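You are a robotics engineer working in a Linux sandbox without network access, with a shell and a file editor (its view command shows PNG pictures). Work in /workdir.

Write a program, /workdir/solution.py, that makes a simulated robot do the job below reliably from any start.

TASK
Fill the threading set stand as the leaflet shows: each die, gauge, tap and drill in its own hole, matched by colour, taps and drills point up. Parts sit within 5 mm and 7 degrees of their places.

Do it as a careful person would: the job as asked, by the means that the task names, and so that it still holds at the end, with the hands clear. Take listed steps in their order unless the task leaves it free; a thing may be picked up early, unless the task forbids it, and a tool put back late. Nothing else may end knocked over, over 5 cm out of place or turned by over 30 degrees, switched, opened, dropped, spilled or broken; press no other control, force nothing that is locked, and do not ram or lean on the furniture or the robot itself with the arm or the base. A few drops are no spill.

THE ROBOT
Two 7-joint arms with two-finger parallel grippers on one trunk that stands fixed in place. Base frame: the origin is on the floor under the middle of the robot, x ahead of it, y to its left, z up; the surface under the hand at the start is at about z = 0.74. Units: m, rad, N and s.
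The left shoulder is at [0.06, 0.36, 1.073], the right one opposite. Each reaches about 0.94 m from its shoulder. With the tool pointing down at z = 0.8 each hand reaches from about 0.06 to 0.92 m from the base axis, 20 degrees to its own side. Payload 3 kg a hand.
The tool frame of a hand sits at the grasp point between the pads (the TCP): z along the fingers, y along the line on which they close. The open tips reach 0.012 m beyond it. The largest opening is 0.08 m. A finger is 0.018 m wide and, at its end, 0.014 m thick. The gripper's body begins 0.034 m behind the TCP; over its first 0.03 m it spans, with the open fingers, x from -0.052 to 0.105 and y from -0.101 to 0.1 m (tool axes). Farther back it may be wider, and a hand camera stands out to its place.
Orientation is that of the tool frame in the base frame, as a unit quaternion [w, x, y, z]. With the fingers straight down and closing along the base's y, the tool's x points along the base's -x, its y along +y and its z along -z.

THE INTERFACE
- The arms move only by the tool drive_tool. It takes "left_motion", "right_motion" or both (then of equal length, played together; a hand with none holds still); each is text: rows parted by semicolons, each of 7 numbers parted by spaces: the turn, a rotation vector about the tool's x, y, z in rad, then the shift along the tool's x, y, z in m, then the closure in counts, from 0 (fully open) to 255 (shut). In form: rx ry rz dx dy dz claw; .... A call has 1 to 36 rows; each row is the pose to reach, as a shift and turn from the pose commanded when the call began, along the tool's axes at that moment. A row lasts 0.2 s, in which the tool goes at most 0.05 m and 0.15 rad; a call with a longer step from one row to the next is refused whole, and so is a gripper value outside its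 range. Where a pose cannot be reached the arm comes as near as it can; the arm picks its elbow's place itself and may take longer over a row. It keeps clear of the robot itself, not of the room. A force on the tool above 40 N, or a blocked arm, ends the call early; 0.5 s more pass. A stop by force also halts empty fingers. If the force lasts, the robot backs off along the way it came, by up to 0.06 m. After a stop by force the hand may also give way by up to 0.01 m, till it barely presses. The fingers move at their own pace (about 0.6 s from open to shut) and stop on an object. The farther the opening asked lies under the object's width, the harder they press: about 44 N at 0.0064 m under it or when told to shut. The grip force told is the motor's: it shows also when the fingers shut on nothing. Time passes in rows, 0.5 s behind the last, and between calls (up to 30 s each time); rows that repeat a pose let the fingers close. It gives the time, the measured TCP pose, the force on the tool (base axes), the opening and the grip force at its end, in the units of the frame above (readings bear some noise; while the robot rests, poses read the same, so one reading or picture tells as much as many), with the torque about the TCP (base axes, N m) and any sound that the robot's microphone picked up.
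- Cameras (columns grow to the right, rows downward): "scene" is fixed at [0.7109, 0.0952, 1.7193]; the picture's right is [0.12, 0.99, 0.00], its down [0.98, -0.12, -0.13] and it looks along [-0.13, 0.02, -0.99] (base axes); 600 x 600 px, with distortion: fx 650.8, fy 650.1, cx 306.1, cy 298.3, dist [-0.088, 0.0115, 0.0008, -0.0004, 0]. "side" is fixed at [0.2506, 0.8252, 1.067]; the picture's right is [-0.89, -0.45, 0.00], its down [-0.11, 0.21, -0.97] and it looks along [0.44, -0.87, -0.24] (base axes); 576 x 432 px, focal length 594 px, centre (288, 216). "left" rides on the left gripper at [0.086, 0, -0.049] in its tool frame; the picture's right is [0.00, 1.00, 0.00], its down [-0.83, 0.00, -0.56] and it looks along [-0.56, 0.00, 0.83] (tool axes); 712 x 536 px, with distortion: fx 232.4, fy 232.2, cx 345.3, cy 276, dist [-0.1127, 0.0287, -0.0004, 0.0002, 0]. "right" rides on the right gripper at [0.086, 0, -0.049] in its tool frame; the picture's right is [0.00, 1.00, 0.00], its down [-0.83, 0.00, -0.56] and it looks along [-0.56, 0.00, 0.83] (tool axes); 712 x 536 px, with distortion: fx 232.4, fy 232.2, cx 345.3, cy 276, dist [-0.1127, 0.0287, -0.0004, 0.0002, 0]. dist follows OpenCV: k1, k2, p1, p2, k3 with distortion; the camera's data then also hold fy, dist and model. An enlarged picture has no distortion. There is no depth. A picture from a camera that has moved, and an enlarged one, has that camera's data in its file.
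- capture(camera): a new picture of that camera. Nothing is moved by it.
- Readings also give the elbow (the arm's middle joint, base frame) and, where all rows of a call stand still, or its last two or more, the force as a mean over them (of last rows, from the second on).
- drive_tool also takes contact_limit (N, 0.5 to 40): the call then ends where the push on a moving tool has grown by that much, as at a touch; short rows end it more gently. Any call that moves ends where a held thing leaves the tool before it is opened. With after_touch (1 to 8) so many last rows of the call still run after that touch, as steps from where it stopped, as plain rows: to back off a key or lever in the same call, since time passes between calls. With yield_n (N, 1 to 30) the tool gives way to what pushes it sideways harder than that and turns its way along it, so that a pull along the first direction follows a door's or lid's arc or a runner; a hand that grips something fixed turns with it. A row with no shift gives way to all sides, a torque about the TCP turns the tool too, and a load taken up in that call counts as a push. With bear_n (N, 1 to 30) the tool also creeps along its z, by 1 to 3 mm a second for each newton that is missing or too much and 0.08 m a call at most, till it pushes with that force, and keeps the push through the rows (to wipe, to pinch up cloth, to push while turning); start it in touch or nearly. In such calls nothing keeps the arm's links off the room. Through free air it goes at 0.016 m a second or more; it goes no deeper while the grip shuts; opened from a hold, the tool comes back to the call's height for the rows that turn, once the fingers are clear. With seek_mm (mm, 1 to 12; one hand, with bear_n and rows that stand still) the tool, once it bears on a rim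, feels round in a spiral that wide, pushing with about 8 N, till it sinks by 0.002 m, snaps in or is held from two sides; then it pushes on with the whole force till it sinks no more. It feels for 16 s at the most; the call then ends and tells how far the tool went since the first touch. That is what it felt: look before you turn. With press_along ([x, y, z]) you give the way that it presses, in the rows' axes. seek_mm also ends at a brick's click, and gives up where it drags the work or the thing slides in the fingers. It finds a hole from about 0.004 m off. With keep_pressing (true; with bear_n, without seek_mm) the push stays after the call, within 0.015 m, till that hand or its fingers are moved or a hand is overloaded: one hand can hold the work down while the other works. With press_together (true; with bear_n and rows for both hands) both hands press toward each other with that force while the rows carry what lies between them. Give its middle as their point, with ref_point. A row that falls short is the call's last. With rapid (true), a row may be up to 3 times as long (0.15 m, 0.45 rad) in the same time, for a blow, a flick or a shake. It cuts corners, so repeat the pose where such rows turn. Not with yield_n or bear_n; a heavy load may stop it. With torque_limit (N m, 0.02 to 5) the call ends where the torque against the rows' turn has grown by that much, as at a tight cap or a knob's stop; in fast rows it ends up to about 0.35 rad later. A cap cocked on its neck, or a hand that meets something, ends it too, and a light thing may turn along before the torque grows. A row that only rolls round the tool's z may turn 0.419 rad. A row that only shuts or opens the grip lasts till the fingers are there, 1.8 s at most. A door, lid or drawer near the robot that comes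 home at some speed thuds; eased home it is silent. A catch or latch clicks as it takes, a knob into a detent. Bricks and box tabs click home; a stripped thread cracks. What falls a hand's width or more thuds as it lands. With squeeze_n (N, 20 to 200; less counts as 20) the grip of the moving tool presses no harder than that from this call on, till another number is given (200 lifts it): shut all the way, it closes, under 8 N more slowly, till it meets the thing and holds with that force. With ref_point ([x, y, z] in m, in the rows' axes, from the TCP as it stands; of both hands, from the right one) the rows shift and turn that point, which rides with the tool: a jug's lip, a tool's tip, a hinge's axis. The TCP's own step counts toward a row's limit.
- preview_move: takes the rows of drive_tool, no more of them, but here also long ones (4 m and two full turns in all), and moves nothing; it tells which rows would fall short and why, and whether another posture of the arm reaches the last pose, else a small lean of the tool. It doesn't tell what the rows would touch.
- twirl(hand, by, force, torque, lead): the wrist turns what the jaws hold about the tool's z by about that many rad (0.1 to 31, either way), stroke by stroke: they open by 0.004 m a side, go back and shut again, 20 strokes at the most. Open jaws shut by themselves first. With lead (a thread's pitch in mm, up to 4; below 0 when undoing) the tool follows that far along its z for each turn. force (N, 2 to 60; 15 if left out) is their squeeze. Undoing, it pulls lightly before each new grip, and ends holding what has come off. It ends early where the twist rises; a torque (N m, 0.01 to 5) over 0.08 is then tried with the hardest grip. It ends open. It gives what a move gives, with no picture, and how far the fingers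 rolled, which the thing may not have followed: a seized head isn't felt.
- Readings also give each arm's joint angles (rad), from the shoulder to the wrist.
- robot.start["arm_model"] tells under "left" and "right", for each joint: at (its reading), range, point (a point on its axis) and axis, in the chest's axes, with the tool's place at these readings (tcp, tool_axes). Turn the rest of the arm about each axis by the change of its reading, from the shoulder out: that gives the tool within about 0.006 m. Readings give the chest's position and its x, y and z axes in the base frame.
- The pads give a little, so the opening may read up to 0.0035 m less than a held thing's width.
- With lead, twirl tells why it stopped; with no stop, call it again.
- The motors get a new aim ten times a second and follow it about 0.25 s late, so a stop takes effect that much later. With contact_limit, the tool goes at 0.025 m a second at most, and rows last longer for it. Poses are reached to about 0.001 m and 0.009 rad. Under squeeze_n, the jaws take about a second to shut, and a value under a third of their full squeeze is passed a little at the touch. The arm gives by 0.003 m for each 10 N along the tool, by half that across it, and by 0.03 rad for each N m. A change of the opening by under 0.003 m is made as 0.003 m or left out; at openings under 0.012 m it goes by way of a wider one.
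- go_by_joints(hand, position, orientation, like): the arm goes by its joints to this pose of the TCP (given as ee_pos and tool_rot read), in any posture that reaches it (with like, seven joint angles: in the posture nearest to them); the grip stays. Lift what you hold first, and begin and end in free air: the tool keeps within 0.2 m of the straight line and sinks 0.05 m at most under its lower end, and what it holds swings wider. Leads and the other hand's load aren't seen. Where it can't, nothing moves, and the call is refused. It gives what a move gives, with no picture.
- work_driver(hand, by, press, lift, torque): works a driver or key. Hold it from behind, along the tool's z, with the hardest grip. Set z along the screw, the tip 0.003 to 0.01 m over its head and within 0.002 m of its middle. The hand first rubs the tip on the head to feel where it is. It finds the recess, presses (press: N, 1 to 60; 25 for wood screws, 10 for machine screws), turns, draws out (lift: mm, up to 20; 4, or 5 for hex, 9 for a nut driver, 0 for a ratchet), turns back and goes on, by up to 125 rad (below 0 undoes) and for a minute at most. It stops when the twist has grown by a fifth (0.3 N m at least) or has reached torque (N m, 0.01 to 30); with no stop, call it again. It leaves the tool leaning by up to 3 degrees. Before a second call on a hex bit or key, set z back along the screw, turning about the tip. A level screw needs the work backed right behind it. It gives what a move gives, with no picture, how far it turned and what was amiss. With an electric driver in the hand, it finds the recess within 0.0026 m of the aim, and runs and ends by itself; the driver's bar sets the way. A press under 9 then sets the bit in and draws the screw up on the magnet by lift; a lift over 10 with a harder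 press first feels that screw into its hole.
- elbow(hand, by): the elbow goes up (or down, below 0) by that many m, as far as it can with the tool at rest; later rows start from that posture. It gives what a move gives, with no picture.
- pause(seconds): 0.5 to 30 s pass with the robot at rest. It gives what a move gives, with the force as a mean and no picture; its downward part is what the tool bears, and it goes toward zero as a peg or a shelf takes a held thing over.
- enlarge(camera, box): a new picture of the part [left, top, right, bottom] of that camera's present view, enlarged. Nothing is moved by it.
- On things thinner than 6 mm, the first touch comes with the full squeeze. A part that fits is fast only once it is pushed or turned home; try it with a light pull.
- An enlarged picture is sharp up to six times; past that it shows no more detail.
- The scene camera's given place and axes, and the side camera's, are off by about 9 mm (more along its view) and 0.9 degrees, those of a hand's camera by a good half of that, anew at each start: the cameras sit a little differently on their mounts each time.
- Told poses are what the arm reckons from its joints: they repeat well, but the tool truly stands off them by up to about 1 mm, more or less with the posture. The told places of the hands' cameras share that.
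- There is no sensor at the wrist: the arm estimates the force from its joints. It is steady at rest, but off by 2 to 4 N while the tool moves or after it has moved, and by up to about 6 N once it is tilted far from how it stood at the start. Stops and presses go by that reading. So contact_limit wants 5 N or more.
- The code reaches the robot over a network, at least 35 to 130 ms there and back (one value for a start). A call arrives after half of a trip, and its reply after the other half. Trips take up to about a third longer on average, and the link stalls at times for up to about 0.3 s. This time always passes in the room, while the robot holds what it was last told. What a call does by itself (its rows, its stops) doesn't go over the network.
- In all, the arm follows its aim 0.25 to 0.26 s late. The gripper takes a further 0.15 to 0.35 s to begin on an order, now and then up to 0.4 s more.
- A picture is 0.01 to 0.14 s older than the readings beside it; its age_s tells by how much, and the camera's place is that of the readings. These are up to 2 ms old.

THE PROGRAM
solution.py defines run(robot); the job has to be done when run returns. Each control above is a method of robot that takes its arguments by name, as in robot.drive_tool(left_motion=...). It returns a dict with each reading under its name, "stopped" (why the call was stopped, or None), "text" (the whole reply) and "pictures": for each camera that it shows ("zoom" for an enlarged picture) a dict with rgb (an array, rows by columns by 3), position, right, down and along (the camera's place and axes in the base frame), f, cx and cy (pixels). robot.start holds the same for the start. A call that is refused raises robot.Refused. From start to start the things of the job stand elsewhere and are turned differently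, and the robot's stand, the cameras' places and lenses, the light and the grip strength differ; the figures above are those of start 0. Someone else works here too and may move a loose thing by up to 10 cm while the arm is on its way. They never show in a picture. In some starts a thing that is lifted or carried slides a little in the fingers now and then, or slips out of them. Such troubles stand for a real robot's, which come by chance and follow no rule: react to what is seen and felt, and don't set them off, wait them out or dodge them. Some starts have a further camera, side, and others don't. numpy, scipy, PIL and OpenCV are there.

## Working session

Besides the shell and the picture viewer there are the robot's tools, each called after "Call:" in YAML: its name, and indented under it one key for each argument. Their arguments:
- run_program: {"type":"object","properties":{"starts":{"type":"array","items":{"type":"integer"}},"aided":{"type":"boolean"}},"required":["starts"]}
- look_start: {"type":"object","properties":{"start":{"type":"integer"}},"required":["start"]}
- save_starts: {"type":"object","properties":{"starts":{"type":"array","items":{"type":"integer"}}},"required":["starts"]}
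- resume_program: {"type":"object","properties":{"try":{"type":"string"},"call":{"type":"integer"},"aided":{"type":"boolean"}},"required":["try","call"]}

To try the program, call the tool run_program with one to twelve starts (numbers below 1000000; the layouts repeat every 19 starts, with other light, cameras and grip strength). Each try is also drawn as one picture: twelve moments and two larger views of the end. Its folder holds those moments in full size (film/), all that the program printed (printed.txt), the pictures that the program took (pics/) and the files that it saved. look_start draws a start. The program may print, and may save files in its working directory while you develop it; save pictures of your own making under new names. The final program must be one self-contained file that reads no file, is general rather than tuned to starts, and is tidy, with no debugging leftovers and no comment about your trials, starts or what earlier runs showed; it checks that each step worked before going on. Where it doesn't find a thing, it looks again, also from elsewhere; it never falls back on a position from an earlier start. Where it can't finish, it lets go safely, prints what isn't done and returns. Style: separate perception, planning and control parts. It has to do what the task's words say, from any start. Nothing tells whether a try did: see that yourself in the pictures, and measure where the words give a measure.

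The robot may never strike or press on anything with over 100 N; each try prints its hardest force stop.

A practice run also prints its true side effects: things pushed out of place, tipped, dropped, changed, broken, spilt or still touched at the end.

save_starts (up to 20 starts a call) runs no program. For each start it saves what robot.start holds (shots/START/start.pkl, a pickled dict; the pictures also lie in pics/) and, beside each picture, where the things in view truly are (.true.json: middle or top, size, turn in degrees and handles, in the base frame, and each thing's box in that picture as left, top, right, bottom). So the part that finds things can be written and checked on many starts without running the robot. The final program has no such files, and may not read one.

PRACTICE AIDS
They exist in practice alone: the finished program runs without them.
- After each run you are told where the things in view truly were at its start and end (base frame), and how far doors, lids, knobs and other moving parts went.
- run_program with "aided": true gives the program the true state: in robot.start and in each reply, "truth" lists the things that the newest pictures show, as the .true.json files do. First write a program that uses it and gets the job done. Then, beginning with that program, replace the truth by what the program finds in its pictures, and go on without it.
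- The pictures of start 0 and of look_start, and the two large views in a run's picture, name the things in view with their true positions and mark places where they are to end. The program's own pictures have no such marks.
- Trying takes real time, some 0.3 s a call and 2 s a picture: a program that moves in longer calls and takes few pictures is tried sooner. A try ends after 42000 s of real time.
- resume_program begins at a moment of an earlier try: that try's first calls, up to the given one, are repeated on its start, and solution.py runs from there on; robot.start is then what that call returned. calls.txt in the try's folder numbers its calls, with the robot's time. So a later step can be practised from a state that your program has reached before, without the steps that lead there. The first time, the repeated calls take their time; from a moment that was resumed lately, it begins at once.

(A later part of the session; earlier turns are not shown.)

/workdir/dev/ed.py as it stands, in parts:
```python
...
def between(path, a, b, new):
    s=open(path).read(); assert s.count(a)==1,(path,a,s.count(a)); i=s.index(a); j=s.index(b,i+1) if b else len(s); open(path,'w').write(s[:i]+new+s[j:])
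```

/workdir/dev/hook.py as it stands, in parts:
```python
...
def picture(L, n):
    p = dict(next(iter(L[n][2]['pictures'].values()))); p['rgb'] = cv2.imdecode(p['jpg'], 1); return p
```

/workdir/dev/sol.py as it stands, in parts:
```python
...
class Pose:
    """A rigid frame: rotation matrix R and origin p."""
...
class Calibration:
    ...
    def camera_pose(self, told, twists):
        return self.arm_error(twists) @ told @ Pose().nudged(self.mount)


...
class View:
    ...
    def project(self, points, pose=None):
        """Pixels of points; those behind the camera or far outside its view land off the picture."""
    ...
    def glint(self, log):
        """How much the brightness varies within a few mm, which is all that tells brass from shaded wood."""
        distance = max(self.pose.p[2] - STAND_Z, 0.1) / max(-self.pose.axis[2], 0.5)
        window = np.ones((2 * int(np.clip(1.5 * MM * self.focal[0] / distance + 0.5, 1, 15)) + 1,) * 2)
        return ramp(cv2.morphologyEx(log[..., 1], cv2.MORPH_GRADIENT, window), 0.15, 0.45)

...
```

```bash
cd /workdir && cat src/5_control.py; sed -n 1,300p src/6_task.py
```

```text
# ======================================================================================================
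# Control
# ======================================================================================================

FREE_Z = TABLE_Z + 0.2  # over the tallest part
SCATTER = np.array([0.7 * MM] * 3 + [0.005] * 3)  # of a resting tool about its commanded pose


def claw_for(width):
    return int(np.clip(round(255 * (1 - width / 0.08)), 0, 255))


class Camera:
    """Takes pictures with one of the robot's cameras, corrected by what has been learnt of its mount and colours."""

    def __init__(self, robot, name):
        self.robot, self.name = robot, name
        self.twists, self.calibration, self.cast = np.zeros((7, 6)), Calibration(), np.zeros(3)

    def anew(self, view):
        """An earlier view under the present corrections."""
        return View(view.picture, view.twists, self.calibration, self.cast)

    def whole(self):
        picture = self.robot.capture(camera=self.name)["pictures"][self.name]
        return View(picture, self.twists, self.calibration, self.cast)

    def enlarged(self, middle, half):
        box = [int(round(v)) for v in np.r_[middle - half, middle + half]]
        picture = self.robot.enlarge(camera=self.name, box=box)["pictures"]["zoom"]
        return View(picture, self.twists, self.calibration, self.cast)

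    def zoomed(self, whole, point, zoom):
        half = whole.size / zoom / 2
        return self.enlarged(np.clip(whole.project(point), half, whole.size - half), half)

    def close(self, whole, points):
        """An enlarged picture of the points, or the whole picture where they do not show or fill most of it."""
        pixels = whole.project(points)
        pixels = pixels[whole.inside(pixels, border=-60)]
        if not len(pixels):
            return whole
        low, high = pixels.min(0), pixels.max(0)
        half = whole.size / 2 * max(np.max((high - low) / whole.size), 1 / 6)
        if half[0] > 0.45 * whole.size[0]:
            return whole
        return self.enlarged(np.clip((low + high) / 2, half, whole.size - half), half)

    def tiles(self, whole, points, zoom=2.5):
        """Enlarged pictures that between them show nearly all of the points."""
        pixels = whole.project(points)
        pixels = pixels[whole.inside(pixels)]
        half = whole.size / zoom / 2
        middles = grid(*[np.linspace(h, size - h, 13) for h, size in zip(half, whole.size)])
        covers = np.all(np.abs(pixels - middles[:, None]) < 0.92 * half, -1)
        views = []
        while covers.sum(1).max() > 0.03 * len(pixels):
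            best = covers.sum(1).argmax()
            views.append(self.enlarged(middles[best], half))
            covers = covers[:, ~covers[best]]
        return views


class Arm:
    """One arm with its gripper and camera. It keeps track of the commanded pose, from which rows count.
    Its poses are true ones, as far as the camera's calibration knows the errors of the joints."""

    def __init__(self, robot, hand):
        self.robot, self.hand, self.camera = robot, hand, Camera(robot, hand)
        self._note(robot.start)
        self._told_aim = self._told
        self.claw = claw_for(self.opening)

    def _note(self, reading):
        w, x, y, z = reading[self.hand + "_tool_rot"]
        self._told = Pose(Rotation.from_quat([x, y, z, w]).as_matrix(), reading[self.hand + "_ee_pos"])
        self.opening, self.joints = reading[self.hand + "_opening"], reading[self.hand + "_joint angles"]
        chest = Pose(np.transpose(reading["chest axes"]), reading["chest position"])
        self.camera.twists = joint_twists(self.robot.start["arm_model"][self.hand], chest, self.joints)
        self.force = np.array(reading[self.hand + "_wrist_force"], float)  # DEV

    @property
    def _error(self):
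        return self.camera.calibration.arm_error(self.camera.twists)

    @property
    def measured(self):
        return self._error @ self._told

    @property
    def aim(self):
        return self._error @ self._told_aim

    def _rows(self, poses):
        """The poses as rows; their turns run on past half a turn without a jump."""
        back, rows, before = self.aim.inverse(), [], np.zeros(3)
        for step in (back @ pose for pose in poses):
            vector = Rotation.from_matrix(step.R).as_rotvec()
            before = min((vector, vector - 2 * np.pi * unit(vector)), key=lambda other: np.linalg.norm(other - before))
            rows.append(" ".join(f"{value:.6f}" for value in np.r_[before, step.p]) + f" {self.claw}")
        return {self.hand + "_motion": ";".join(rows)}

    def _drive(self, poses, **options):
        """Run rows through the poses; true if the tool got to the last one."""
        for first in range(0, len(poses), 22):
            chunk = poses[first:first + 22]
            begin, end = self._told_aim, self._error.inverse() @ chunk[-1]
            try:
                reply = self.robot.drive_tool(**self._rows(chunk), **options)
            except self.robot.Refused:
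                return False
            self._note(reply)
            miss = end.step_to(self._told)
            if not reply["stopped"] and np.linalg.norm(miss[:3]) < 8 * MM and np.linalg.norm(miss[3:]) < 0.06:
                self._told_aim = end
                continue
            if "row's line" in (reply["stopped"] or ""):
                line = unit(end.p - begin.p)
                self._told_aim = begin.shifted(line * ((self._told.p - begin.p) @ line))
            else:
                log("STOPPED", self.hand, miss * 1000, reply["stopped"])  # DEV
                self._told_aim = self._told
            return False
        return True

    def go(self, *waypoints, stride=40 * MM):
        """Move through the waypoints, slowing at each so that it is met closely; true if the tool got there."""
        poses, begin = [], self.aim
        for end in waypoints:
            way = [begin] + way_between(self.hand, begin, end, stride)
            last = way[-2].step_to(end)
            size = max(np.linalg.norm(last[:3]) / (4 * MM), np.linalg.norm(last[3:]) / 0.025)
            if size > 0.01:
                poses += way[1:-1] + [end.nudged(-last / max(size, 1))] * int(size > 1.5) + [end]
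                begin = end
        if poses:
            if not self._drive(poses + [begin]):
                return False
            miss = self._told_aim.step_to(self._told)  # the commanded pose is never told, so its record would drift
            self._told_aim = self._told_aim.nudged(miss - 0.7 * np.clip(miss, -SCATTER, SCATTER))
        return True

    def rise_clear(self, load=()):
        """Go straight up until the whole hand, and these points that it carries, are over the tallest part."""
        lowest = self.aim(np.r_[hand_points(0.08)[0], np.reshape(load, (-1, 3))])[:, 2].min()
        return self.go(self.aim.shifted(UP * max(FREE_Z - lowest, 0)))

    @property
    def strained(self):
        """The elbow strays as the arm works, and the wrist may flip over."""
        return abs(self.joints[2]) > 0.8 or abs(self.joints[4]) > 1.6

    def swing_to(self, pose):
        """Go by the joints, through free air, into an easy posture."""
        x, y, z, w = Rotation.from_matrix(pose.R).as_quat()
        try:
            self._note(self.robot.go_by_joints(hand=self.hand, position=pose.p.tolist(), orientation=[w, x, y, z],
                                               like=easy_joints(self.hand, pose)))
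        except self.robot.Refused:
            return
        self._told_aim = self._told

    def feel(self, by, limit=6.0, stride=2 * MM):
        """Shift gently until something is touched."""
        self._drive(way_between(self.hand, self.aim, self.aim.shifted(by), stride), contact_limit=limit)

    def _bear(self, poses, **options):
        """Run rows while pressing down lightly; gives why they stopped."""
        down = (-UP @ self.aim.R).tolist()
        reply = self.robot.drive_tool(**self._rows(poses), bear_n=8, press_along=down, **options)
        self._note(reply)
        self._told_aim = self._told
        log("BEAR", reply["stopped"])  # DEV
        return reply["stopped"] or ""

    def seek(self, reach):
        """Bear down on a rim and feel round for the hole; true if it felt like one."""
        return "held from two sides" in self._bear([self.aim] * 2, seek_mm=round(reach / MM))

    def wipe(self, by):
        """Shift while bearing down on what the fingertips touch."""
        self._bear([self.aim] * 3 + way_between(self.hand, self.aim, self.aim.shifted(by), 8 * MM))

    def set_opening(self, width):
        self.claw = claw_for(width)
        self._drive([self.aim])

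    def can_follow(self, *waypoints):
        poses, begin = [], self.aim
        for end in waypoints:
            poses += way_between(self.hand, begin, end, 0.3, 0.9)
            begin = end
        try:
            return "fall short" not in self.robot.preview_move(**self._rows(poses))["text"]
        except self.robot.Refused:
            return False


# ======================================================================================================
# Task: looking round
# ======================================================================================================

PARKED = {hand: tool_pose([0.35, 0.55 * side, 1.08]) for hand, side in SIDE.items()}


class Trouble(Exception):
    """A step did not work, so what is where has to be looked at again."""


class NoWay(Trouble):
    """No grasp was found for a part as things stand."""


def around(points, margin):
    """The corners of a box round the points."""
    points = np.reshape(points, (-1, 3))
    return (points[:, None] + grid(*[[-margin, margin]] * 3)).reshape(-1, 3)


def stand_corners(stand):
    return stand(grid([-1, 1], [-1, 1], [0]) * np.r_[STAND_HALF, 0])


class Lookout:
    """Finds out what is where, with the scene camera and with both hands' cameras."""

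    def __init__(self, robot, arms):
        self.arms, self.scene = arms, Camera(robot, "scene")
        self.bench, self.refuted, self.lost_at = None, [], []

    def park(self, arm):
        """Bring an empty hand to its side, and the arm into an easy posture."""
        parked = PARKED[arm.hand]
        if np.linalg.norm(arm.aim.p - parked.p) > 10 * MM:
            arm.rise_clear()
            if not arm.go(parked) or arm.strained or abs(arm.joints[2]) > 0.15:
                arm.swing_to(parked)

    def take_turn(self, hand):
        """The arm that is to work, in a good posture, with the other one out of its way."""
        for arm in self.arms.values():
            if arm.hand != hand or arm.strained:
                self.park(arm)
        return self.arms[hand]

    def visit(self, hand, poses):
        """Bring an empty hand to each of the poses, high over the table, and yield its whole view there."""
        arm = self.take_turn(hand)
        arm.rise_clear()
        arm.claw = claw_for(0.08)
        for pose in poses:
            arm.go(pose)
            yield arm.camera.whole()

    def stand_in(self, camera, whole, near=None):
        """The stand's pose and the enlarged view that shows it, or None."""
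        if near is None:
            rough, _ = search_stand(whole, (0.65, 0), (0.3, 0.4), np.radians(np.arange(0, 360, 2)))
        else:
            rough, _ = search_stand(whole, near.p[:2], (0.05, 0.05), near.yaw + np.radians(np.arange(-5, 5.1, 1)))
        view = camera.close(whole, around(stand_corners(rough), 10 * MM))
        stand, rings = fit_stand([view], rough, known=False)
        if rings < 9: log("stand_in", camera.name, rings)  # DEV
        return (stand, view) if rings >= 7 else None

    def rough_stand(self):
        """The stand from above or, failing that, from the hands."""
        for arm in self.arms.values():
            self.park(arm)
        found = self.stand_in(self.scene, self.scene.whole())
        if found:
            return level(found[0])
        for hand in HANDS:
            for whole in self.visit(hand, viewpoints(hand, Pose(p=[0.65, 0, RING_Z]))):
                found = self.stand_in(self.arms[hand].camera, whole)
                if found:
                    self.park(self.arms[hand])
                    return level(found[0])
        raise Trouble("the stand was not found")

    def follow_stand(self):
        """Look for the stand with the cameras where they are; true if it has been moved."""
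        for camera in [arm.camera for arm in self.arms.values()] + [self.scene]:
            found = self.stand_in(camera, camera.whole())
            if found:
                step = self.bench.stand.step_to(level(found[0]))
                log("follow", camera.name, step * 1000)  # DEV
                moved = np.linalg.norm(step[:2]) + abs(step[5]) * STAND_HALF[0] > 3 * MM
                if moved:
                    self.bench.move_stand(level(found[0]))
                return moved
        return False

    def survey(self):
        """Calibrate the cameras on the stand, then map the table and find every part."""
        stand = self.rough_stand()
        overview = self.scene.whole()
        from_above = self.stand_in(self.scene, overview, stand)
        points = grid(np.arange(-0.28, 0.4, 0.02), np.arange(-0.38, 0.39, 0.02), [0]) + stand.p
        points = points[find_leaflet(overview, stand).inverse()(points)[:, 0] < 20 * MM]
        shots = [(self.scene, view) for view in self.scene.tiles(overview, points, zoom=3.0)]
        sightings = {}
        for hand, arm in self.arms.items():
            sightings[hand], views = self.tour(hand, stand, points)
            shots += [(arm.camera, view) for view in views]
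        stand = self.calibrate_hands(sightings, stand)
        if from_above:
            seen, view = from_above
            self.scene.cast = colour_cast(view, seen)
            self.scene.calibration = Calibration(Pose().step_to(view.told.inverse() @ stand @ seen.inverse() @ view.pose))
        overview = self.scene.anew(overview)
        bench = Bench(stand, find_leaflet(overview, stand))
        bench.clutter = map_clutter(overview, stand)
        self.find_parts(bench, [camera.anew(view) for camera, view in shots])
        self.bench = bench

    def tour(self, hand, stand, points):
        """Look at the stand and the points from several sides; gives sightings of the stand, and all views."""
        camera, sightings, views = self.arms[hand].camera, [], []
        for whole in self.visit(hand, viewpoints(hand, stand)):
            found = self.stand_in(camera, whole, stand)
            if found:
                pose, view = found
                sightings.append((view, view.pose.inverse() @ pose))
                camera.cast = colour_cast(view, pose)
            views += camera.tiles(whole, points[np.linalg.norm(points - whole.pose.p, axis=1) < 0.48])
        return sightings, views

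    def calibrate_hands(self, sightings, guess):
        """Correct both hands and their cameras so that their sightings agree; gives the stand's pose."""
        if min(len(seen) for seen in sightings.values()) < 2:
            raise Trouble("a hand's camera did not find the stand")
        stand, better, miss = calibrate(sightings, {hand: self.arms[hand].camera.calibration for hand in HANDS}, guess)
        for hand in HANDS: log("mount", hand, len(sightings[hand]), better[hand].mount * 1000, better[hand].joints * 1000, round(miss * 1000, 2), stand.p * 1000, round(stand.yaw, 4))  # DEV
        if miss > 3 * MM:
            raise Trouble("the stand did not stay in one place")
        for hand, arm in self.arms.items():
            arm.camera.calibration = better[hand]
        return stand

    def find_parts(self, bench, views):
        """Search the views; look more closely where a part is doubtful, and further afield while one is missing."""
        known = self.bench.parts if self.bench else {}
        expected = {part: [known[part]] if part in known else [] for part in PARTS}
        places = self.lost_at + places_to_search(bench, (self.lost_at or [bench.stand.p])[0])
        afield, examined, sure = [places[:1], places[1:5], places[5:]], [], {}
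        for _ in range(8):
            bench.parts = Search(views, bench.stand, bench.leaflet, sure, self.refuted).find(expected)
            log("found", " ".join("%.2f%s" % (bench.parts[p].score, "*" * bench.seated(p)) if p in bench.parts else "-" for p in PARTS))  # DEV
            sure = {part: seen for part, seen in bench.parts.items() if seen.sure}
            doubtful = {part: seen for part, seen in bench.parts.items() if not seen.sure}
            expected.update({part: expected[part] + [seen] for part, seen in doubtful.items()})
            spots = []
            for spot in (seen.pose(UP * part.paint_height) for part, seen in doubtful.items()):
                if all(np.linalg.norm(spot - other) > 40 * MM for other in examined + spots):
                    spots.append(spot)
            if spots:
                examined, views = examined + spots, views + self.close_views(spots, zoom=2.7)
            elif afield and sum(seen.sure or seen.score >= SURE or seen.floor == STAND_Z
                                for seen in bench.parts.values()) < len(PARTS):
                views = views + self.close_views(afield.pop(0), zoom=2.0)
            else:
                break
        self.lost_at = []
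        for p, seen in bench.parts.items():  # DEV
            if p not in known or np.linalg.norm(known[p].pose.p - seen.pose.p) > 5 * MM:  # DEV
                if known or not seen.upright: log("  at", p.name, seen.pose.p * 1000, seen.pose.axis, seen.floor)  # DEV
        bench.slots = {part: Sighting(seen.pose, RACK_Z) for part, seen in bench.parts.items() if seen.floor == RACK_Z}
        bench.slots.update(self.bench.slots if self.bench else {})
        bench.racks = map_racks([slot.pose.p for slot in bench.slots.values()])

    def close_views(self, places, zoom):
        return [self.arms[hand].camera.zoomed(whole, place, zoom)
                for hand in HANDS for place in places if (place[1] > 0) == (hand == "left")
                for whole in self.visit(hand, viewpoints_over(hand, place))]


# ======================================================================================================
# Task: moving the parts
# ======================================================================================================

TRIES_PER_PART = 14
SURVEYS_AT_THE_END = 3
GAPS = np.array([7, 3.5, 1.2]) * MM  # over a hole's mouth, after each look


def close_up(arm, whole, part, pose, margin):
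    return arm.camera.close(whole, around(part.spine(pose)[0][[0, -1]], part.head_radius + margin))


def hover_over(part, seen, tool):
    """The tool pose raised until the fingers are well over the part."""
    points, radii = part.spine(seen.pose)
    top = points[:, 2].max() + (0 if seen.upright else radii.max())
    gap = 26 * MM if seen.upright and part.kind != "die" else 40 * MM  # a long part's paint has to stay in view
    return tool.shifted(UP * (max(top - tool.p[2], 0) + gap))


class Load:
    """A part in a hand. How it sits there is kept up to date from the hand's camera."""

    def __init__(self, arm, part, seen):
        self.arm, self.part = arm, part
        self.in_doubt = self.inspected = False
        whole, prior = arm.camera.whole(), between_pads(seen.pose, arm.measured)
        along, lean = (0.2 * MM, 0.004) if seen.pose.lean < 0.05 else (1.5 * MM, 0.02)
        view = close_up(arm, whole, part, prior, 8 * MM)
        gripped = refine([view], part, Sighting(prior, seen.floor), [1 * MM, 1 * MM, along, lean, lean], 4 * MM, 0.3 * MM)
        pose, self.score = gripped.pose if gripped.score >= ENOUGH else prior, gripped.score
        self.in_camera, self.in_tool = whole.pose.inverse() @ pose, arm.measured.inverse() @ pose
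        dump("work", part, gripped.pose, seen.floor, [whole, view])  # DEV
        self.change = Pose().step_to(prior.inverse() @ gripped.pose) * 1000  # DEV

    @property
    def held(self):
        widths = 2 * np.array([self.part.foot_radius, self.part.head_radius])
        return max(0.6 * widths.min() - 2 * MM, 2 * MM) < self.arm.opening < 1.16 * widths.max() + MM

    def check(self, arrived=True):
        if not self.held:
            raise Trouble("it is no longer in the fingers")
        if not arrived:
            raise Trouble("the arm was stopped on its way")

    def look(self):
        """Find the part in new pictures; gives its pose and the views. It is taken to sit as before unless
        they show otherwise, since one camera can hardly tell a shift along its line of sight."""
        arm, part = self.arm, self.part
        whole = arm.camera.whole()
        prior, paint = whole.pose @ self.in_camera, UP * part.paint_height
        views = [close_up(arm, whole, part, prior, 8 * MM)]
        if part.kind != "die":
            foot = around([prior.p - UP * 6 * MM, prior(UP * 12 * MM)], part.ring_radius + 2 * MM)
            views.append(arm.camera.close(whole, foot))
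        pose, score = fit_held(views, part, prior, arm.measured, 0.3 * MM)
        slid, better = fit_held(views, part, prior, arm.measured, 3 * MM)
        self.note = "(%.2f %.2f %.1f)" % (score, better, np.linalg.norm(pose(paint) - prior(paint)) * 1000)  # DEV
        shifted = better > score + 0.05 or np.linalg.norm(pose(paint) - prior(paint)) > 1.1 * MM
        self.in_doubt = part.kind != "die" and (shifted or score < self.score - 0.2)
        if max(score, better) < 0.3:
            pose = prior
        elif shifted:
            pose, score = slid, better
            self.in_camera = whole.pose.inverse() @ pose
        self.note += " SLID" * int(shifted) + " DOUBT" * int(self.in_doubt)  # DEV
        dump("work", part, pose, 0.0, [whole] + views)  # DEV
        self.change = Pose().step_to(prior.inverse() @ pose) * 1000  # DEV
        self.in_tool, self.score = arm.measured.inverse() @ pose, score
        return pose, [whole] + views

    def look_across(self, viewer):
        """Find the part with the other hand's camera as well, which shows what the hand's own cannot."""
        whole = self.arm.camera.whole()
        prior = whole.pose @ self.in_camera
        own = close_up(self.arm, whole, self.part, prior, 12 * MM)
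        side = close_up(viewer, viewer.camera.whole(), self.part, prior, 30 * MM)
        pose, score = search_held(side, own, self.part, prior, self.arm.measured)
        dump("side", self.part, pose, 0.0, [side, own])  # DEV
        log("ACROSS", round(score, 2), Pose().step_to(prior.inverse() @ pose) * 1000)  # DEV
        if score >= ENOUGH:
            pose, self.score = fit_held([own], self.part, pose, self.arm.measured, 0.3 * MM)
            self.in_camera, self.in_tool = whole.pose.inverse() @ pose, self.arm.measured.inverse() @ pose
        self.inspected = True

    @property
    def foot(self):
        return self.arm.measured(self.in_tool.p)

    def sticks_out(self):
        """How far the foot is under the fingertips."""
        return self.arm.measured(hand_points(self.arm.opening)[0])[:, 2].min() - self.foot[2]

    def outline(self):
        """Points on the part in the tool frame."""
        points, radii = self.part.spine(self.in_tool)
        sideways = np.r_[self.in_tool.R.T[:2], -self.in_tool.R.T[:2]]
        return (points[:, None] + radii[:, None, None] * sideways).reshape(-1, 3)


class Job:
    """Moves the parts one by one in the leaflet's order, checking each step."""

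    def __init__(self, robot):
        self.arms = {hand: Arm(robot, hand) for hand in HANDS}
        self.lookout = Lookout(robot, self.arms)
        self.tries = dict.fromkeys(PARTS, 0)
        self.failed_grasps = {part: [] for part in PARTS}
        self.at_work = None
        self.rings = 0  # DEV

    @property
    def bench(self):
        return self.lookout.bench

    def survey(self):
        for attempts_left in (2, 1, 0):
```

```bash
cd /workdir && sed -n 300,640p src/6_task.py; cat dev/replay.py dev/build.sh dev/hook.py
```

```text
        for attempts_left in (2, 1, 0):
            try:
                return self.lookout.survey()
            except Trouble:
                if not attempts_left:
                    raise

    def fill_stand(self):
        self.survey()
        for _ in range(SURVEYS_AT_THE_END):
            self.move_all()
            self.survey()
            if all(self.bench.seated(part) for part in PARTS):
                return

    def move_all(self):
        """Work through the parts. One that cannot be had is left until the others are done, and then tried harder."""
        order, stuck, patience = [], set(), 2
        while True:
            left = [part for part in PARTS if part in self.bench.parts and not self.bench.seated(part)
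                    and self.tries[part] < TRIES_PER_PART]
            waiting = [part for part in left if part not in stuck]
            if not waiting:
                if not left or patience == len(PARTS):
                    return
                stuck, patience = set(), len(PARTS)
                continue
            waiting = [part for part in waiting if part.kind == waiting[0].kind]
            order = [part for part in order if part in waiting]
            order = order if len(order) == len(waiting) else best_order(self.bench, waiting)
            try:
                self.work_on(order[0], patience)
                stuck.clear()
            except NoWay:
                log("NO WAY", order[0].name)  # DEV
                stuck.add(order[0])
            except Trouble as trouble:
                print(f"{self.at_work.name}: {trouble}")
                log("TROUBLE", self.at_work.name, trouble)  # DEV
                self.survey()
                stuck, order = set(), []

    def work_on(self, part, patience):
        """Bring a part into its hole, or one leg nearer to it. If it is hemmed in, make room first."""
        def ways_home():
            return plan(self.bench, part) or len(self.failed_grasps[part]) < 3 and plan(self.bench, part, True) or []

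        while self.tries[part] < TRIES_PER_PART:
            self.at_work = part
            try:
                return self.move(part, ways_home)
            except NoWay:
                self.make_room(part, patience)
                self.tries[part] += 1

    def make_room(self, part, patience):
        """Move aside one of the parts that are in the way, if they are so few, or draw this one into the open."""
        for possible in (can_take_and_seat, can_just_take, drags):
            blockers = in_the_way(self.bench, part, possible)
            log("room", part.name, possible.__name__, blockers and [other.name for other in blockers])  # DEV
            if blockers is None or len(blockers) > patience:
                continue
            if not blockers and possible is drags:
                return self.drag(part)
            rest = {other: seen for other, seen in self.bench.parts.items() if other not in blockers}
            for blocker in blockers:
                def helps(goal):
                    return possible(self.bench.having({**rest, blocker: goal}), part)

                with contextlib.suppress(NoWay):
                    return self.move(blocker, lambda: ways_aside(self.bench, blocker, helps))
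        raise NoWay

    def drag(self, part):
        arm, leg, way = self.choose(part, drags(self.bench, part))
        arm.claw = claw_for(0)
        if arm.go(*way):
            arm.feel(-UP * (arm.aim.p[2] - leg.pick.p[2] + 3 * MM))
            log("DRAG", leg.pick.p * 1000, (leg.put.p - leg.pick.p) * 1000, (arm.aim.p - leg.pick.p) * 1000)  # DEV
            arm.wipe(leg.put.p - leg.pick.p)
            log("dragged", (arm.aim.p - leg.put.p) * 1000, arm.force)  # DEV
            arm.go(arm.aim.shifted(UP * 30 * MM), stride=10 * MM)
        self.lookout.lost_at = [np.r_[arm.aim.p[:2], RACK_Z]]
        self.survey()
        if part not in self.bench.parts:
            raise Trouble("it was lost from sight")

    def move(self, part, ways):
        """Take a part along the best of the legs that ways() gives."""
        self.at_work = part
        arm, leg = self.approach(part, ways)
        origin = self.bench.parts[part]
        load = self.pick(arm, part, leg)
        del self.bench.parts[part]
        try:
            goal = self.bring(load, leg.goal, leg.put)
        except Trouble:
            if load.held:
                self.failed_grasps[part].append(leg)
                self.set_back(load, origin, leg.pick)
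            if part not in self.bench.parts:
                self.lookout.lost_at = [np.r_[arm.aim.p[:2], RACK_Z]]
            raise
        self.let_go(load, goal)

    def choose(self, part, options):
        """The best of these legs that an arm can follow from where it is, and the way to hover over its grasp."""
        def cost(leg):
            return leg.cost + sum(3 for old in self.failed_grasps[part]
                                  if old.hand == leg.hand and np.linalg.norm(old.pick.R - leg.pick.R) < 0.4)

        obstacles, seen = self.bench.obstacles(), self.bench.parts[part]
        for leg in sorted(options, key=cost)[:20]:
            arm = self.lookout.take_turn(leg.hand)
            way = route(leg.hand, arm.aim, hover_over(part, seen, leg.pick), 0.08, obstacles, lowest=TABLE_Z + 0.16)
            if arm.can_follow(*way, leg.pick, leg.pick.shifted(UP * 0.05), leg.put.shifted(UP * 0.05), leg.put):
                log("leg", part.name, leg.hand, round(leg.cost, 1), "tilt", round(np.degrees(np.arcsin(leg.pick.R[2, 0]))), "NARROW" * int(leg.opening != opening_for(part)), "" if not leg.goal or leg.goal.hole_of is part else "VIA %s" % (leg.goal.hole_of.name if leg.goal.hole_of else leg.goal.pose.p if leg.goal.upright else leg.goal.pose.axis))  # DEV
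                return arm, leg, way
            log("cannot follow", leg.hand, round(leg.cost, 1))  # DEV
        raise NoWay

    def approach(self, part, ways):
        """Hover over the part and look at it again, until it is where the grasp expects it."""
        for attempt in range(4):
            arm, leg, way = self.choose(part, ways())
            self.tries[part] += attempt == 0
            arm.claw = claw_for(leg.opening)
            if not arm.go(*way):
                self.failed_grasps[part].append(leg)
                raise Trouble("the arm did not get over it")
            before = self.bench.parts[part]
            view = close_up(arm, arm.camera.whole(), part, before.pose, 8 * MM)
            seen = look_again(view, part, before)
            change = before.frame.step_to(seen.frame)
            dump("look", part, seen.pose, seen.floor, [view])  # DEV
            log("hover", round(seen.score, 2), change * 1000)  # DEV
            if seen.score < ENOUGH and before.score > ENOUGH + 0.1 and self.failed_grasps[part] and not before.upright:
                return arm, leg  # it has been found here twice, so it is only hidden from this side
            if seen.score < ENOUGH:
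                self.lookout.refuted += [(part, before.pose(UP * part.paint_height))] * 2
                self.failed_grasps[part].append(leg)
                raise Trouble("it is not where it was seen")
            self.bench.parts[part] = seen
            if np.linalg.norm(change[:3]) < 3 * MM and np.linalg.norm(change[3:]) < 0.08:
                leg.pick = seen.frame @ before.frame.inverse() @ leg.pick
                return arm, leg
        raise Trouble("it did not stay in one place")

    def pick(self, arm, part, leg):
        seen = self.bench.parts[part]
        hover = hover_over(part, seen, leg.pick).shifted(-UP * 5 * MM)
        arm.go(hover)
        arm.feel(leg.pick.p - arm.aim.p, limit=9, stride=4 * MM)
        log("down", (arm.measured.p - leg.pick.p) * 1000, arm.force) if np.linalg.norm(arm.measured.p - leg.pick.p) > 1.2 * MM else None  # DEV
        if arm.measured.p[2] < leg.pick.p[2] + 2.5 * MM:
            arm.set_opening(0)
            load = Load(arm, part, seen)
            log("grasp", arm.opening, round(load.score, 2), load.change)  # DEV
            if load.held:
                return load
            arm.set_opening(leg.opening)
        arm.go(hover, stride=20 * MM)
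        self.lookout.refuted.append((part, seen.pose(UP * part.paint_height)))
        self.failed_grasps[part].append(leg)
        raise Trouble("the fingers did not get hold of it")

    def bring(self, load, goal, like):
        """Lift the part, carry it to the goal with the tool turned about like this, and lower it there."""
        arm = load.arm
        pose = arm.measured @ load.in_tool
        out = pose.axis if pose.lean < 0.15 else UP
        load.check(arm.go(arm.aim.shifted(out * (load.part.hole_depth + 8 * MM)), stride=12 * MM))
        for _ in range(6):
            if load.in_doubt:
                self.inspect(load)
            if self.carry(load, self.by_now(goal), like) and self.lower(load, self.by_now(goal)):
                return self.by_now(goal)
        raise Trouble("it could not be brought to its place")

    def inspect(self, load):
        """Hold the part up in an easy posture, and a slender one before the other hand's camera."""
        arm = load.arm
        viewer, = (other for other in self.arms.values() if other is not arm)
        held_up, across = side_look(arm.hand, arm.aim)
        way = route(arm.hand, arm.aim, held_up, arm.opening, self.bench.obstacles(), load.outline(),
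                    arm.aim.p[2] + 30 * MM)
        if not (arm.can_follow(*way) and arm.go(*way)) or arm.strained:
            load.check()
            arm.rise_clear(load.outline())
            arm.swing_to(held_up)
        load.check(np.linalg.norm(arm.aim.p - held_up.p) < 20 * MM)
        if load.part.kind != "die":
            viewer.go(across)
            load.look_across(viewer)
            self.lookout.park(viewer)
        load.in_doubt = False

    def by_now(self, goal):
        """The goal, as the stand was last seen."""
        return seat_in(self.bench.stand, goal.hole_of) if goal.hole_of else goal

    def carry(self, load, goal, like):
        """Bring the part to just over the goal; false if the way has to change."""
        arm, obstacles, foot = load.arm, self.bench.obstacles(), load.in_tool.p
        for tool in puts(arm.hand, load.part, load.in_tool, goal, obstacles, like):
            above = tool.shifted(UP * max(goal.pose.p[2] + goal.depth + 12 * MM - tool(foot)[2], 8 * MM))
            way = route(arm.hand, arm.aim, above, arm.opening, obstacles, load.outline(), above.p[2] + 12 * MM)
            if arm.can_follow(*way, tool):
                break
            log("cannot carry")  # DEV
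        else:
            load.in_doubt = True
            return False
        load.check(arm.go(*way[:-1]))
        _, views = load.look()
        log("high", load.note, load.change)  # DEV
        if load.in_doubt or np.linalg.norm(load.in_tool.p - foot) > 4 * MM:
            return False
        if goal.hole_of and not self.stand_in(views):
            return False
        load.check(arm.go(above, stride=25 * MM))
        return True

    def stand_in(self, views):
        """The stand's pose as these views show it. If it has been moved, it is found again and None is given."""
        stand, rings = fit_stand(views, self.bench.stand, known=True)
        self.rings = "%d %.1f" % (rings, (stand.p[2] - RING_Z) * 1000)  # DEV
        if np.linalg.norm(stand.p - self.bench.stand.p) > 3 * MM or not rings:
            stand, rings = self.bench.stand, 0
        if rings < 3: log("RINGS", self.rings)  # DEV
        if rings < 3 and self.lookout.follow_stand():
            return None
        if rings >= 7:
            self.bench.move_stand(level(stand))
        return stand

    def steer(self, load, goal, gap):
        """Look, and bring the foot upright to a gap over the goal's mouth.
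        Gives the mouth's level, or None if the way has to change."""
        pose, views = load.look()
        if load.in_doubt:
            log("  doubt", load.note, load.change)  # DEV
            return None
        mouth = goal.pose.p + UP * goal.depth
        if goal.hole_of:
            stand = self.stand_in(views)
            if not stand:
                return None
            mouth = stand(goal.hole_of.hole) + UP * (STAND_Z - RING_Z)
        lean = np.cross(pose.axis, goal.pose.axis)
        log("  off", (mouth - pose.p) * 1000, "lean", lean[:2] * 1000, load.note, self.rings, load.change[[0, 2, 4]])  # DEV
        lean *= np.linalg.norm(lean) > (0.012 if gap > 2 * MM else 0.025)
        miss = mouth + UP * gap - pose.p
        miss[:2] -= 0.4 * np.clip(miss[:2], -0.6 * MM, 0.6 * MM)  # part of a small miss is the last move's scatter
        load.check(load.arm.go(load.arm.aim.swung(lean, pose.p).shifted(miss)))
        return mouth[2]

    def lower(self, load, goal):
        """Steer the foot down to the goal by sight and feel it home; false if the way has to change."""
        arm, part = load.arm, load.part
        if goal.depth < 2 * MM:
            pose, _ = load.look()
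            load.check(arm.go(arm.aim.swung(np.cross(pose.axis, goal.pose.axis), pose.p)))
            arm.feel(-UP * 35 * MM)
            return True
        for gap in GAPS:
            mouth = self.steer(load, goal, gap)
            if mouth is None:
                return False
        die = part.kind == "die"  # its fingers come down on the stand before it is home, and it drops the rest
        enough = min(goal.depth, load.sticks_out()) - (1.5 * MM if die else 4 * MM)
        arm.feel(-UP * (gap + goal.depth + 8 * MM), limit=7, stride=1 * MM if die else 3 * MM)
        log("sunk", part.name, round((mouth - load.foot[2]) * 1000, 1), "of", round(enough * 1000, 1), arm.force)  # DEV
        found = mouth - load.foot[2] < enough and load.held and arm.seek(3 * MM if die else 4 * MM)
        load.check()
        sunk = mouth - load.foot[2]
        if sunk >= enough or found and (die or load.inspected and sunk > 9 * MM):
            arm.go(arm.aim.shifted(UP * 0.8 * MM * die))
            return True
        load.check(arm.go(arm.aim.shifted(UP * (max(sunk, 0) + 12 * MM)), stride=12 * MM))
        load.in_doubt = True
        return False

    def set_back(self, load, origin, like):
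        """Return a part to where it was taken or, failing that, lay it down on the bare table."""
        try:
            self.bring(load, origin, like)
            self.bench.parts[load.part] = origin
        except Trouble:
            if load.held:
                self.lay_down(load)
        load.arm.set_opening(opening_for(load.part) - 3 * MM)

    def lay_down(self, load):
        """Lower the part onto a clear spot, a slender one as nearly lying as the wrist allows."""
        arm, obstacles = load.arm, self.bench.obstacles()
        upright_at = np.arctan2(load.in_tool.axis[0], -load.in_tool.axis[2])
        tilt = upright_at if load.part.kind == "die" else np.radians(-50 if upright_at > 0 else 50)
        tool = tool_pose(clear_spot(obstacles, arm.hand), 0.0, tilt)
        lowest = tool(np.r_[hand_points(arm.opening)[0], load.outline()])[:, 2].min()
        above = tool.shifted(UP * (TABLE_Z + 30 * MM - lowest))
        arm.go(*route(arm.hand, arm.aim, above, arm.opening, obstacles, load.outline()))
        arm.feel(-UP * 0.1)

    def let_go(self, load, goal):
        """Open the fingers, rise, and see that the part has stayed where it was put."""
        arm, part = load.arm, load.part
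        arm.set_opening(opening_for(part) - 3 * MM)
        arm.go(hover_over(part, goal, arm.aim), stride=20 * MM)
        view = close_up(arm, arm.camera.whole(), part, goal.pose, 10 * MM)
        seen = fit_in_hole([view], part, goal) if goal.hole_of else look_again(view, part, goal)
        dump("placed", part, seen.pose, seen.floor, [view])  # DEV
        log("placed", round(seen.score, 2), goal.pose.step_to(seen.pose)[:5] * 1000)  # DEV
        self.bench.parts[part] = seen
        if seen.score < (SURE if part.kind == "gauge" else ENOUGH) or seen.hole_of is not goal.hole_of:
            raise Trouble("it is not seen where it was put")


def run(robot):
    job = Job(robot)
    try:
        job.fill_stand()
    except Trouble as trouble:
        print(f"Given up: {trouble}")
    for arm in job.arms.values():
        job.lookout.park(arm)
    left = [part.name for part in PARTS if not (job.bench and job.bench.seated(part))]
    print("Not in their holes: " + ", ".join(left) if left else "All parts are in their holes.")
"""Rebuild the views of a recorded survey."""
import hook,re
from sol import *
np.set_printoptions(precision=2, suppress=True, linewidth=200)
def twists_at(L,n,hand):
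    if hand not in HANDS: return np.zeros((7,6))
    r=next(L[k][2] for k in range(n,-1,-1) if hand+'_joint angles' in L[k][2])
    return joint_twists(L[0][2]['arm_model'][hand],Pose(np.transpose(r['chest axes']),r['chest position']),r[hand+'_joint angles'])
def view(L,n,cal=None,cast=(0,0,0)):
    return View(hook.picture(L,n),twists_at(L,n,L[n][1]['camera']),cal or Calibration(),cast)
def survey_ends(run):
    return sorted({int(m[1]) for m in (re.match(r'\[(\d+) .*mount right',l) for l in open(f'/workdir/runs/{run}/dev.txt')) if m})
def survey(L,end):
    caps=[n for n in range(end,max(end-110,0),-1) if L[n][0]=='capture'][:9][::-1]
    sc=caps[0]; assert L[sc][1]['camera']=='scene',caps
    whole=view(L,sc); rough,_=search_stand(whole,(.65,0),(.3,.4),np.radians(np.arange(0,360,2)))
    sv=view(L,sc+1); ss,_=fit_stand([sv],rough,False); St=level(ss)
    S={h:[] for h in HANDS}; cast={'scene':colour_cast(sv,ss)}
    for n in caps[1:]:
        h=L[n][1]['camera']; w=view(L,n); v=view(L,n+1)
        rough,_=search_stand(w,St.p[:2],(.05,.05),St.yaw+np.radians(np.arange(-5,5.1,1)))
        p,rings=fit_stand([v],rough,False)
        if rings>=7: S[h].append((v,v.pose.inverse()@p)); cast[h]=colour_cast(v,p)
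    St,cal,miss=calibrate(S,{h:Calibration() for h in HANDS},St)
    cal['scene']=Calibration(Pose().step_to(sv.told.inverse()@St@ss.inverse()@sv.pose))
    V=[view(L,n,cal[L[n][1]['camera']],cast[L[n][1]['camera']]) for n in range(sc,end+1) if L[n][0]=='enlarge' and L[n-1][0]!='capture']
    return St,V,cal,miss,find_leaflet(view(L,sc,cal['scene'],cast['scene']),St)
#!/bin/bash
cd /workdir; (cat src/[0-9]*.py; echo; echo "from devtools import log, dump") > dev/sol.py
cat > solution.py <<END
import sys; sys.path.insert(0, '/workdir/dev')
import sol, hook, devtools, patch
def run(robot):
    devtools.REC[0] = hook.Rec(robot)
    patch.apply(sol, "$1".split(","))
    sol.run(devtools.REC[0])
END
"""Records every call of a run (development only)."""
import pickle, time, numpy as np, cv2
class Rec:
    def __init__(s, robot):
        s._r = robot; s.start = robot.start; s.Refused = robot.Refused; s.log = open('log.pkl', 'wb'); s.n = 0; s.truth = robot.start.get('truth')
        s.txt = open('replies.txt', 'w'); s.ids = {}
        pickle.dump(('start', {}, {k: v for k, v in robot.start.items() if k != 'pictures'}), s.log)
    def __getattr__(s, name):
        f = getattr(s._r, name)
        def call(**kw):
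            try: r = f(**kw)
            except s.Refused as e:
                s.n += 1; pickle.dump((name, kw, {'refused': str(e)}), s.log); s.txt.write(f"{s.n} {name} REFUSED {e}\n"); raise
            s.n += 1
            if r.get('truth'): s.truth = r['truth']
            lean = dict(r); lean['pictures'] = {}
            for k, p in r.get('pictures', {}).items():
                s.ids[id(p)] = s.n
                lean['pictures'][k] = {**p, 'rgb': None, 'jpg': cv2.imencode('.jpg', p['rgb'], [cv2.IMWRITE_JPEG_QUALITY, 97, cv2.IMWRITE_JPEG_SAMPLING_FACTOR, cv2.IMWRITE_JPEG_SAMPLING_FACTOR_444])[1]}
            pickle.dump((name, kw, lean), s.log); s.log.flush()
            h = 'left' if 'left_motion' in kw else 'right'
            more = f"{r['time_s']} {r[h+'_ee_pos']} {r[h+'_wrist_force']} {r[h+'_opening']} {r['stopped'] or ''}" if name == 'drive_tool' else r.get('text', '')[:200]
            sound = [l for l in r.get('text', '').split('\n') if 'sound' in l or 'heard' in l]
            s.txt.write(f"{s.n} {name} { {k: (v if len(str(v)) < 40 else str(v).count(';') + 1) for k, v in kw.items()} } {more!r} {sound or ''}\n"); s.txt.flush()
            return r
        return call
def load(path):
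    out = []
    with open(path + '/log.pkl', 'rb') as f:
        while True:
            try: out.append(pickle.load(f))
            except (EOFError, pickle.UnpicklingError): return out
def picture(L, n):
    p = dict(next(iter(L[n][2]['pictures'].values()))); p['rgb'] = cv2.imdecode(p['jpg'], 1); return p
```

```bash
cd /workdir && cp -r src src_c9 && cp dev/sol.py dev/sol_old.py && grep -n "\.map(\|\.rgb\|\.picture\|anew\|\.rays(" src/*.py dev/devtools.py dev/hook.py dev/endview.py dev/patch.py dev/dv.py; cat dev/ed.py; cat dev/final.py
cd dev && python3 - <<'E'
from ed import *
between(V,'class View:','    def project(self, points, pose=None):','''class View:
    """One picture with its camera's geometry. A byte each holds the logarithms of a pixel's colours and its glint."""

    LEVELS = 86

    def __init__(self, picture, twists, calibration, cast):
        self.twists, self.cast = twists, np.float32(cast)
        self.size = np.array(picture["rgb"].shape[1::-1])
        self.focal = np.array([picture["f"], picture.get("fy", picture["f"])], float)
        self.centre = np.array([picture["cx"], picture["cy"]]) - 0.5
        self.dist = np.array(picture.get("dist", np.zeros(5)), float)
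        axes = np.column_stack([picture["right"], picture["down"], picture["along"]])
        self.told = Pose(Rotation.from_matrix(axes).as_matrix(), picture["position"])
        self.pose = calibration.camera_pose(self.told, twists)
        log = np.log1p(cv2.GaussianBlur(picture["rgb"].astype(np.float32), (0, 0), 0.7) / 14)
        self.image = cv2.convertScaleAbs(np.dstack([log, self.glint(log)]), alpha=self.LEVELS)
        self.number = picture.get("n")  # DEV

    def corrected(self, calibration, cast):
        """The same picture under other corrections of its camera."""
        view = copy.copy(self)
        view.pose, view.cast = calibration.camera_pose(self.told, self.twists), np.float32(cast)
        return view

''')
E
sed -n 1,60p ../src/2_views.py
```

```text
src/2_views.py:11:        self.picture, self.rgb, self.twists, self.cast = picture, picture["rgb"], twists, np.array(cast, np.float32)
src/2_views.py:12:        self.size = np.array(self.rgb.shape[1::-1])
src/2_views.py:41:        rays = self.rays(pixels)
src/2_views.py:54:                result = np.log(cv2.GaussianBlur(self.rgb.astype(np.float32), (0, 0), 0.7) + 14) - self.cast
src/2_views.py:56:                log = self.map("log") * np.float32(1e-3)
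src/2_views.py:73:        image = self.map(name)
src/3_parts.py:227:                laid = cv2.warpPerspective(view.map(name), matrix, size, flags=cv2.INTER_LINEAR | cv2.WARP_INVERSE_MAP,
src/4_plan.py:310:    """Upright and lying places where a part can be set down on the way, to be taken anew."""
src/5_control.py:22:    def anew(self, view):
src/5_control.py:24:        return View(view.picture, view.twists, self.calibration, self.cast)
src/6_task.py:115:        overview = self.scene.anew(overview)
src/6_task.py:118:        self.find_parts(bench, [camera.anew(view) for camera, view in shots])
dev/devtools.py:12:    ids=[REC[0].ids.get(id(v.picture)) for v in views]
dev/endview.py:8:    c=v.project(b.stand.p).astype(int); im=np.pad(v.rgb[:,:,::-1],((200,200),(200,200),(0,0)))[c[1]+200-190:c[1]+200+190,c[0]+200-190:c[0]+200+190]
dev/dv.py:16:        v=View(hook.picture(L,n),np.zeros((7,6)),Calibration(),cast); v.pose=Pose(R,p); out.append(v)
dev/dv.py:19:    img=v.rgb[:,:,::-1].copy() if img is None else img
M,V,P,L,C,T=[f'/workdir/src/{n}.py' for n in ('1_model','2_views','3_parts','4_plan','5_control','6_task')]
def sub(path, old, new):
    s=open(path).read(); assert s.count(old)==1,(path,old,s.count(old)); open(path,'w').write(s.replace(old,new))
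def between(path, a, b, new):
    s=open(path).read(); assert s.count(a)==1,(path,a,s.count(a)); i=s.index(a); j=s.index(b,i+1) if b else len(s); open(path,'w').write(s[:i]+new+s[j:])
"""Writes the stripped, self-contained program to the given path."""
import glob,sys,ast,builtins
lines=[l for f in sorted(glob.glob('/workdir/src/[0-9]*.py')) for l in open(f).read().split('\n')[:-1] if not l.rstrip().endswith('# DEV')]
s='\n'.join(lines)+'\n'; tree=ast.parse(s); open(sys.argv[1],'w').write(s)
for i,l in enumerate(lines):
    if len(l)>120: print('long',i+1,len(l),l.strip()[:60])
names={n.id for n in ast.walk(tree) if isinstance(n,ast.Name) and isinstance(n.ctx,ast.Load)}|{n.attr for n in ast.walk(tree) if isinstance(n,ast.Attribute) and isinstance(n.ctx,ast.Load)}
defs={n.name for n in ast.walk(tree) if isinstance(n,(ast.FunctionDef,ast.ClassDef))}|{n.id for n in ast.walk(tree) if isinstance(n,ast.Name) and isinstance(n.ctx,ast.Store)}|{n.attr for n in ast.walk(tree) if isinstance(n,ast.Attribute) and isinstance(n.ctx,ast.Store)}
print('unused',sorted(d for d in defs-names if not d.startswith('__')))
args={a.arg for n in ast.walk(tree) if isinstance(n,ast.arguments) for a in n.args+n.kwonlyargs+[x for x in (n.vararg,n.kwarg) if x]}
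imps={(a.asname or a.name) for n in ast.walk(tree) if isinstance(n,(ast.Import,ast.ImportFrom)) for a in n.names}|{n.name for n in ast.walk(tree) if isinstance(n,ast.ExceptHandler)}
print('undefined',sorted({n.id for n in ast.walk(tree) if isinstance(n,ast.Name)}-defs-args-imps-set(dir(builtins))), 'lines',len(lines))


# ======================================================================================================
# Perception: pictures
# ======================================================================================================

class View:
    """One picture with its camera's geometry. A byte each holds the logarithms of a pixel's colours and its glint."""

    LEVELS = 86

    def __init__(self, picture, twists, calibration, cast):
        self.twists, self.cast = twists, np.float32(cast)
        self.size = np.array(picture["rgb"].shape[1::-1])
        self.focal = np.array([picture["f"], picture.get("fy", picture["f"])], float)
        self.centre = np.array([picture["cx"], picture["cy"]]) - 0.5
        self.dist = np.array(picture.get("dist", np.zeros(5)), float)
        axes = np.column_stack([picture["right"], picture["down"], picture["along"]])
        self.told = Pose(Rotation.from_matrix(axes).as_matrix(), picture["position"])
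        self.pose = calibration.camera_pose(self.told, twists)
        log = np.log1p(cv2.GaussianBlur(picture["rgb"].astype(np.float32), (0, 0), 0.7) / 14)
        self.image = cv2.convertScaleAbs(np.dstack([log, self.glint(log)]), alpha=self.LEVELS)
        self.number = picture.get("n")  # DEV

    def corrected(self, calibration, cast):
        """The same picture under other corrections of its camera."""
        view = copy.copy(self)
        view.pose, view.cast = calibration.camera_pose(self.told, self.twists), np.float32(cast)
        return view

    def project(self, points, pose=None):
        """Pixels of points; those behind the camera or far outside its view land off the picture."""
        pose = pose or self.pose
        local = (np.asarray(points) - pose.p) @ pose.R
        depth = np.maximum(local[..., 2], 1e-4)
        x, y = local[..., 0] / depth, local[..., 1] / depth
        if self.dist.any():
            k1, k2, p1, p2, _ = self.dist
            r2 = np.minimum(x * x + y * y, 6.0)
            gain = 1 + r2 * (k1 + k2 * r2)
            x, y = (x * gain + 2 * p1 * x * y + p2 * (r2 + 2 * x * x),
                    y * gain + 2 * p2 * x * y + p1 * (r2 + 2 * y * y))
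        return np.stack([x, y], -1) * self.focal + self.centre

    def rays(self, pixels):
        matrix = np.array([[self.focal[0], 0, self.centre[0]], [0, self.focal[1], self.centre[1]], [0, 0, 1]])
        flat = cv2.undistortPoints(np.array(pixels, float).reshape(-1, 1, 2), matrix, self.dist)[:, 0]
        return unit(np.c_[flat, np.ones(len(flat))]) @ self.pose.R.T

    def on_level(self, pixels, z):
        rays = self.rays(pixels)
        return self.pose.p + rays * (z - self.pose.p[2]) / rays[:, 2:]

    def inside(self, pixels, border=2):
        return np.all((pixels >= border) & (pixels <= self.size - 1 - border), -1)

    def pixels_per_metre(self, point):
        return self.focal[0] / max((point - self.pose.p) @ self.pose.axis, 0.01)

    def map(self, name):
```

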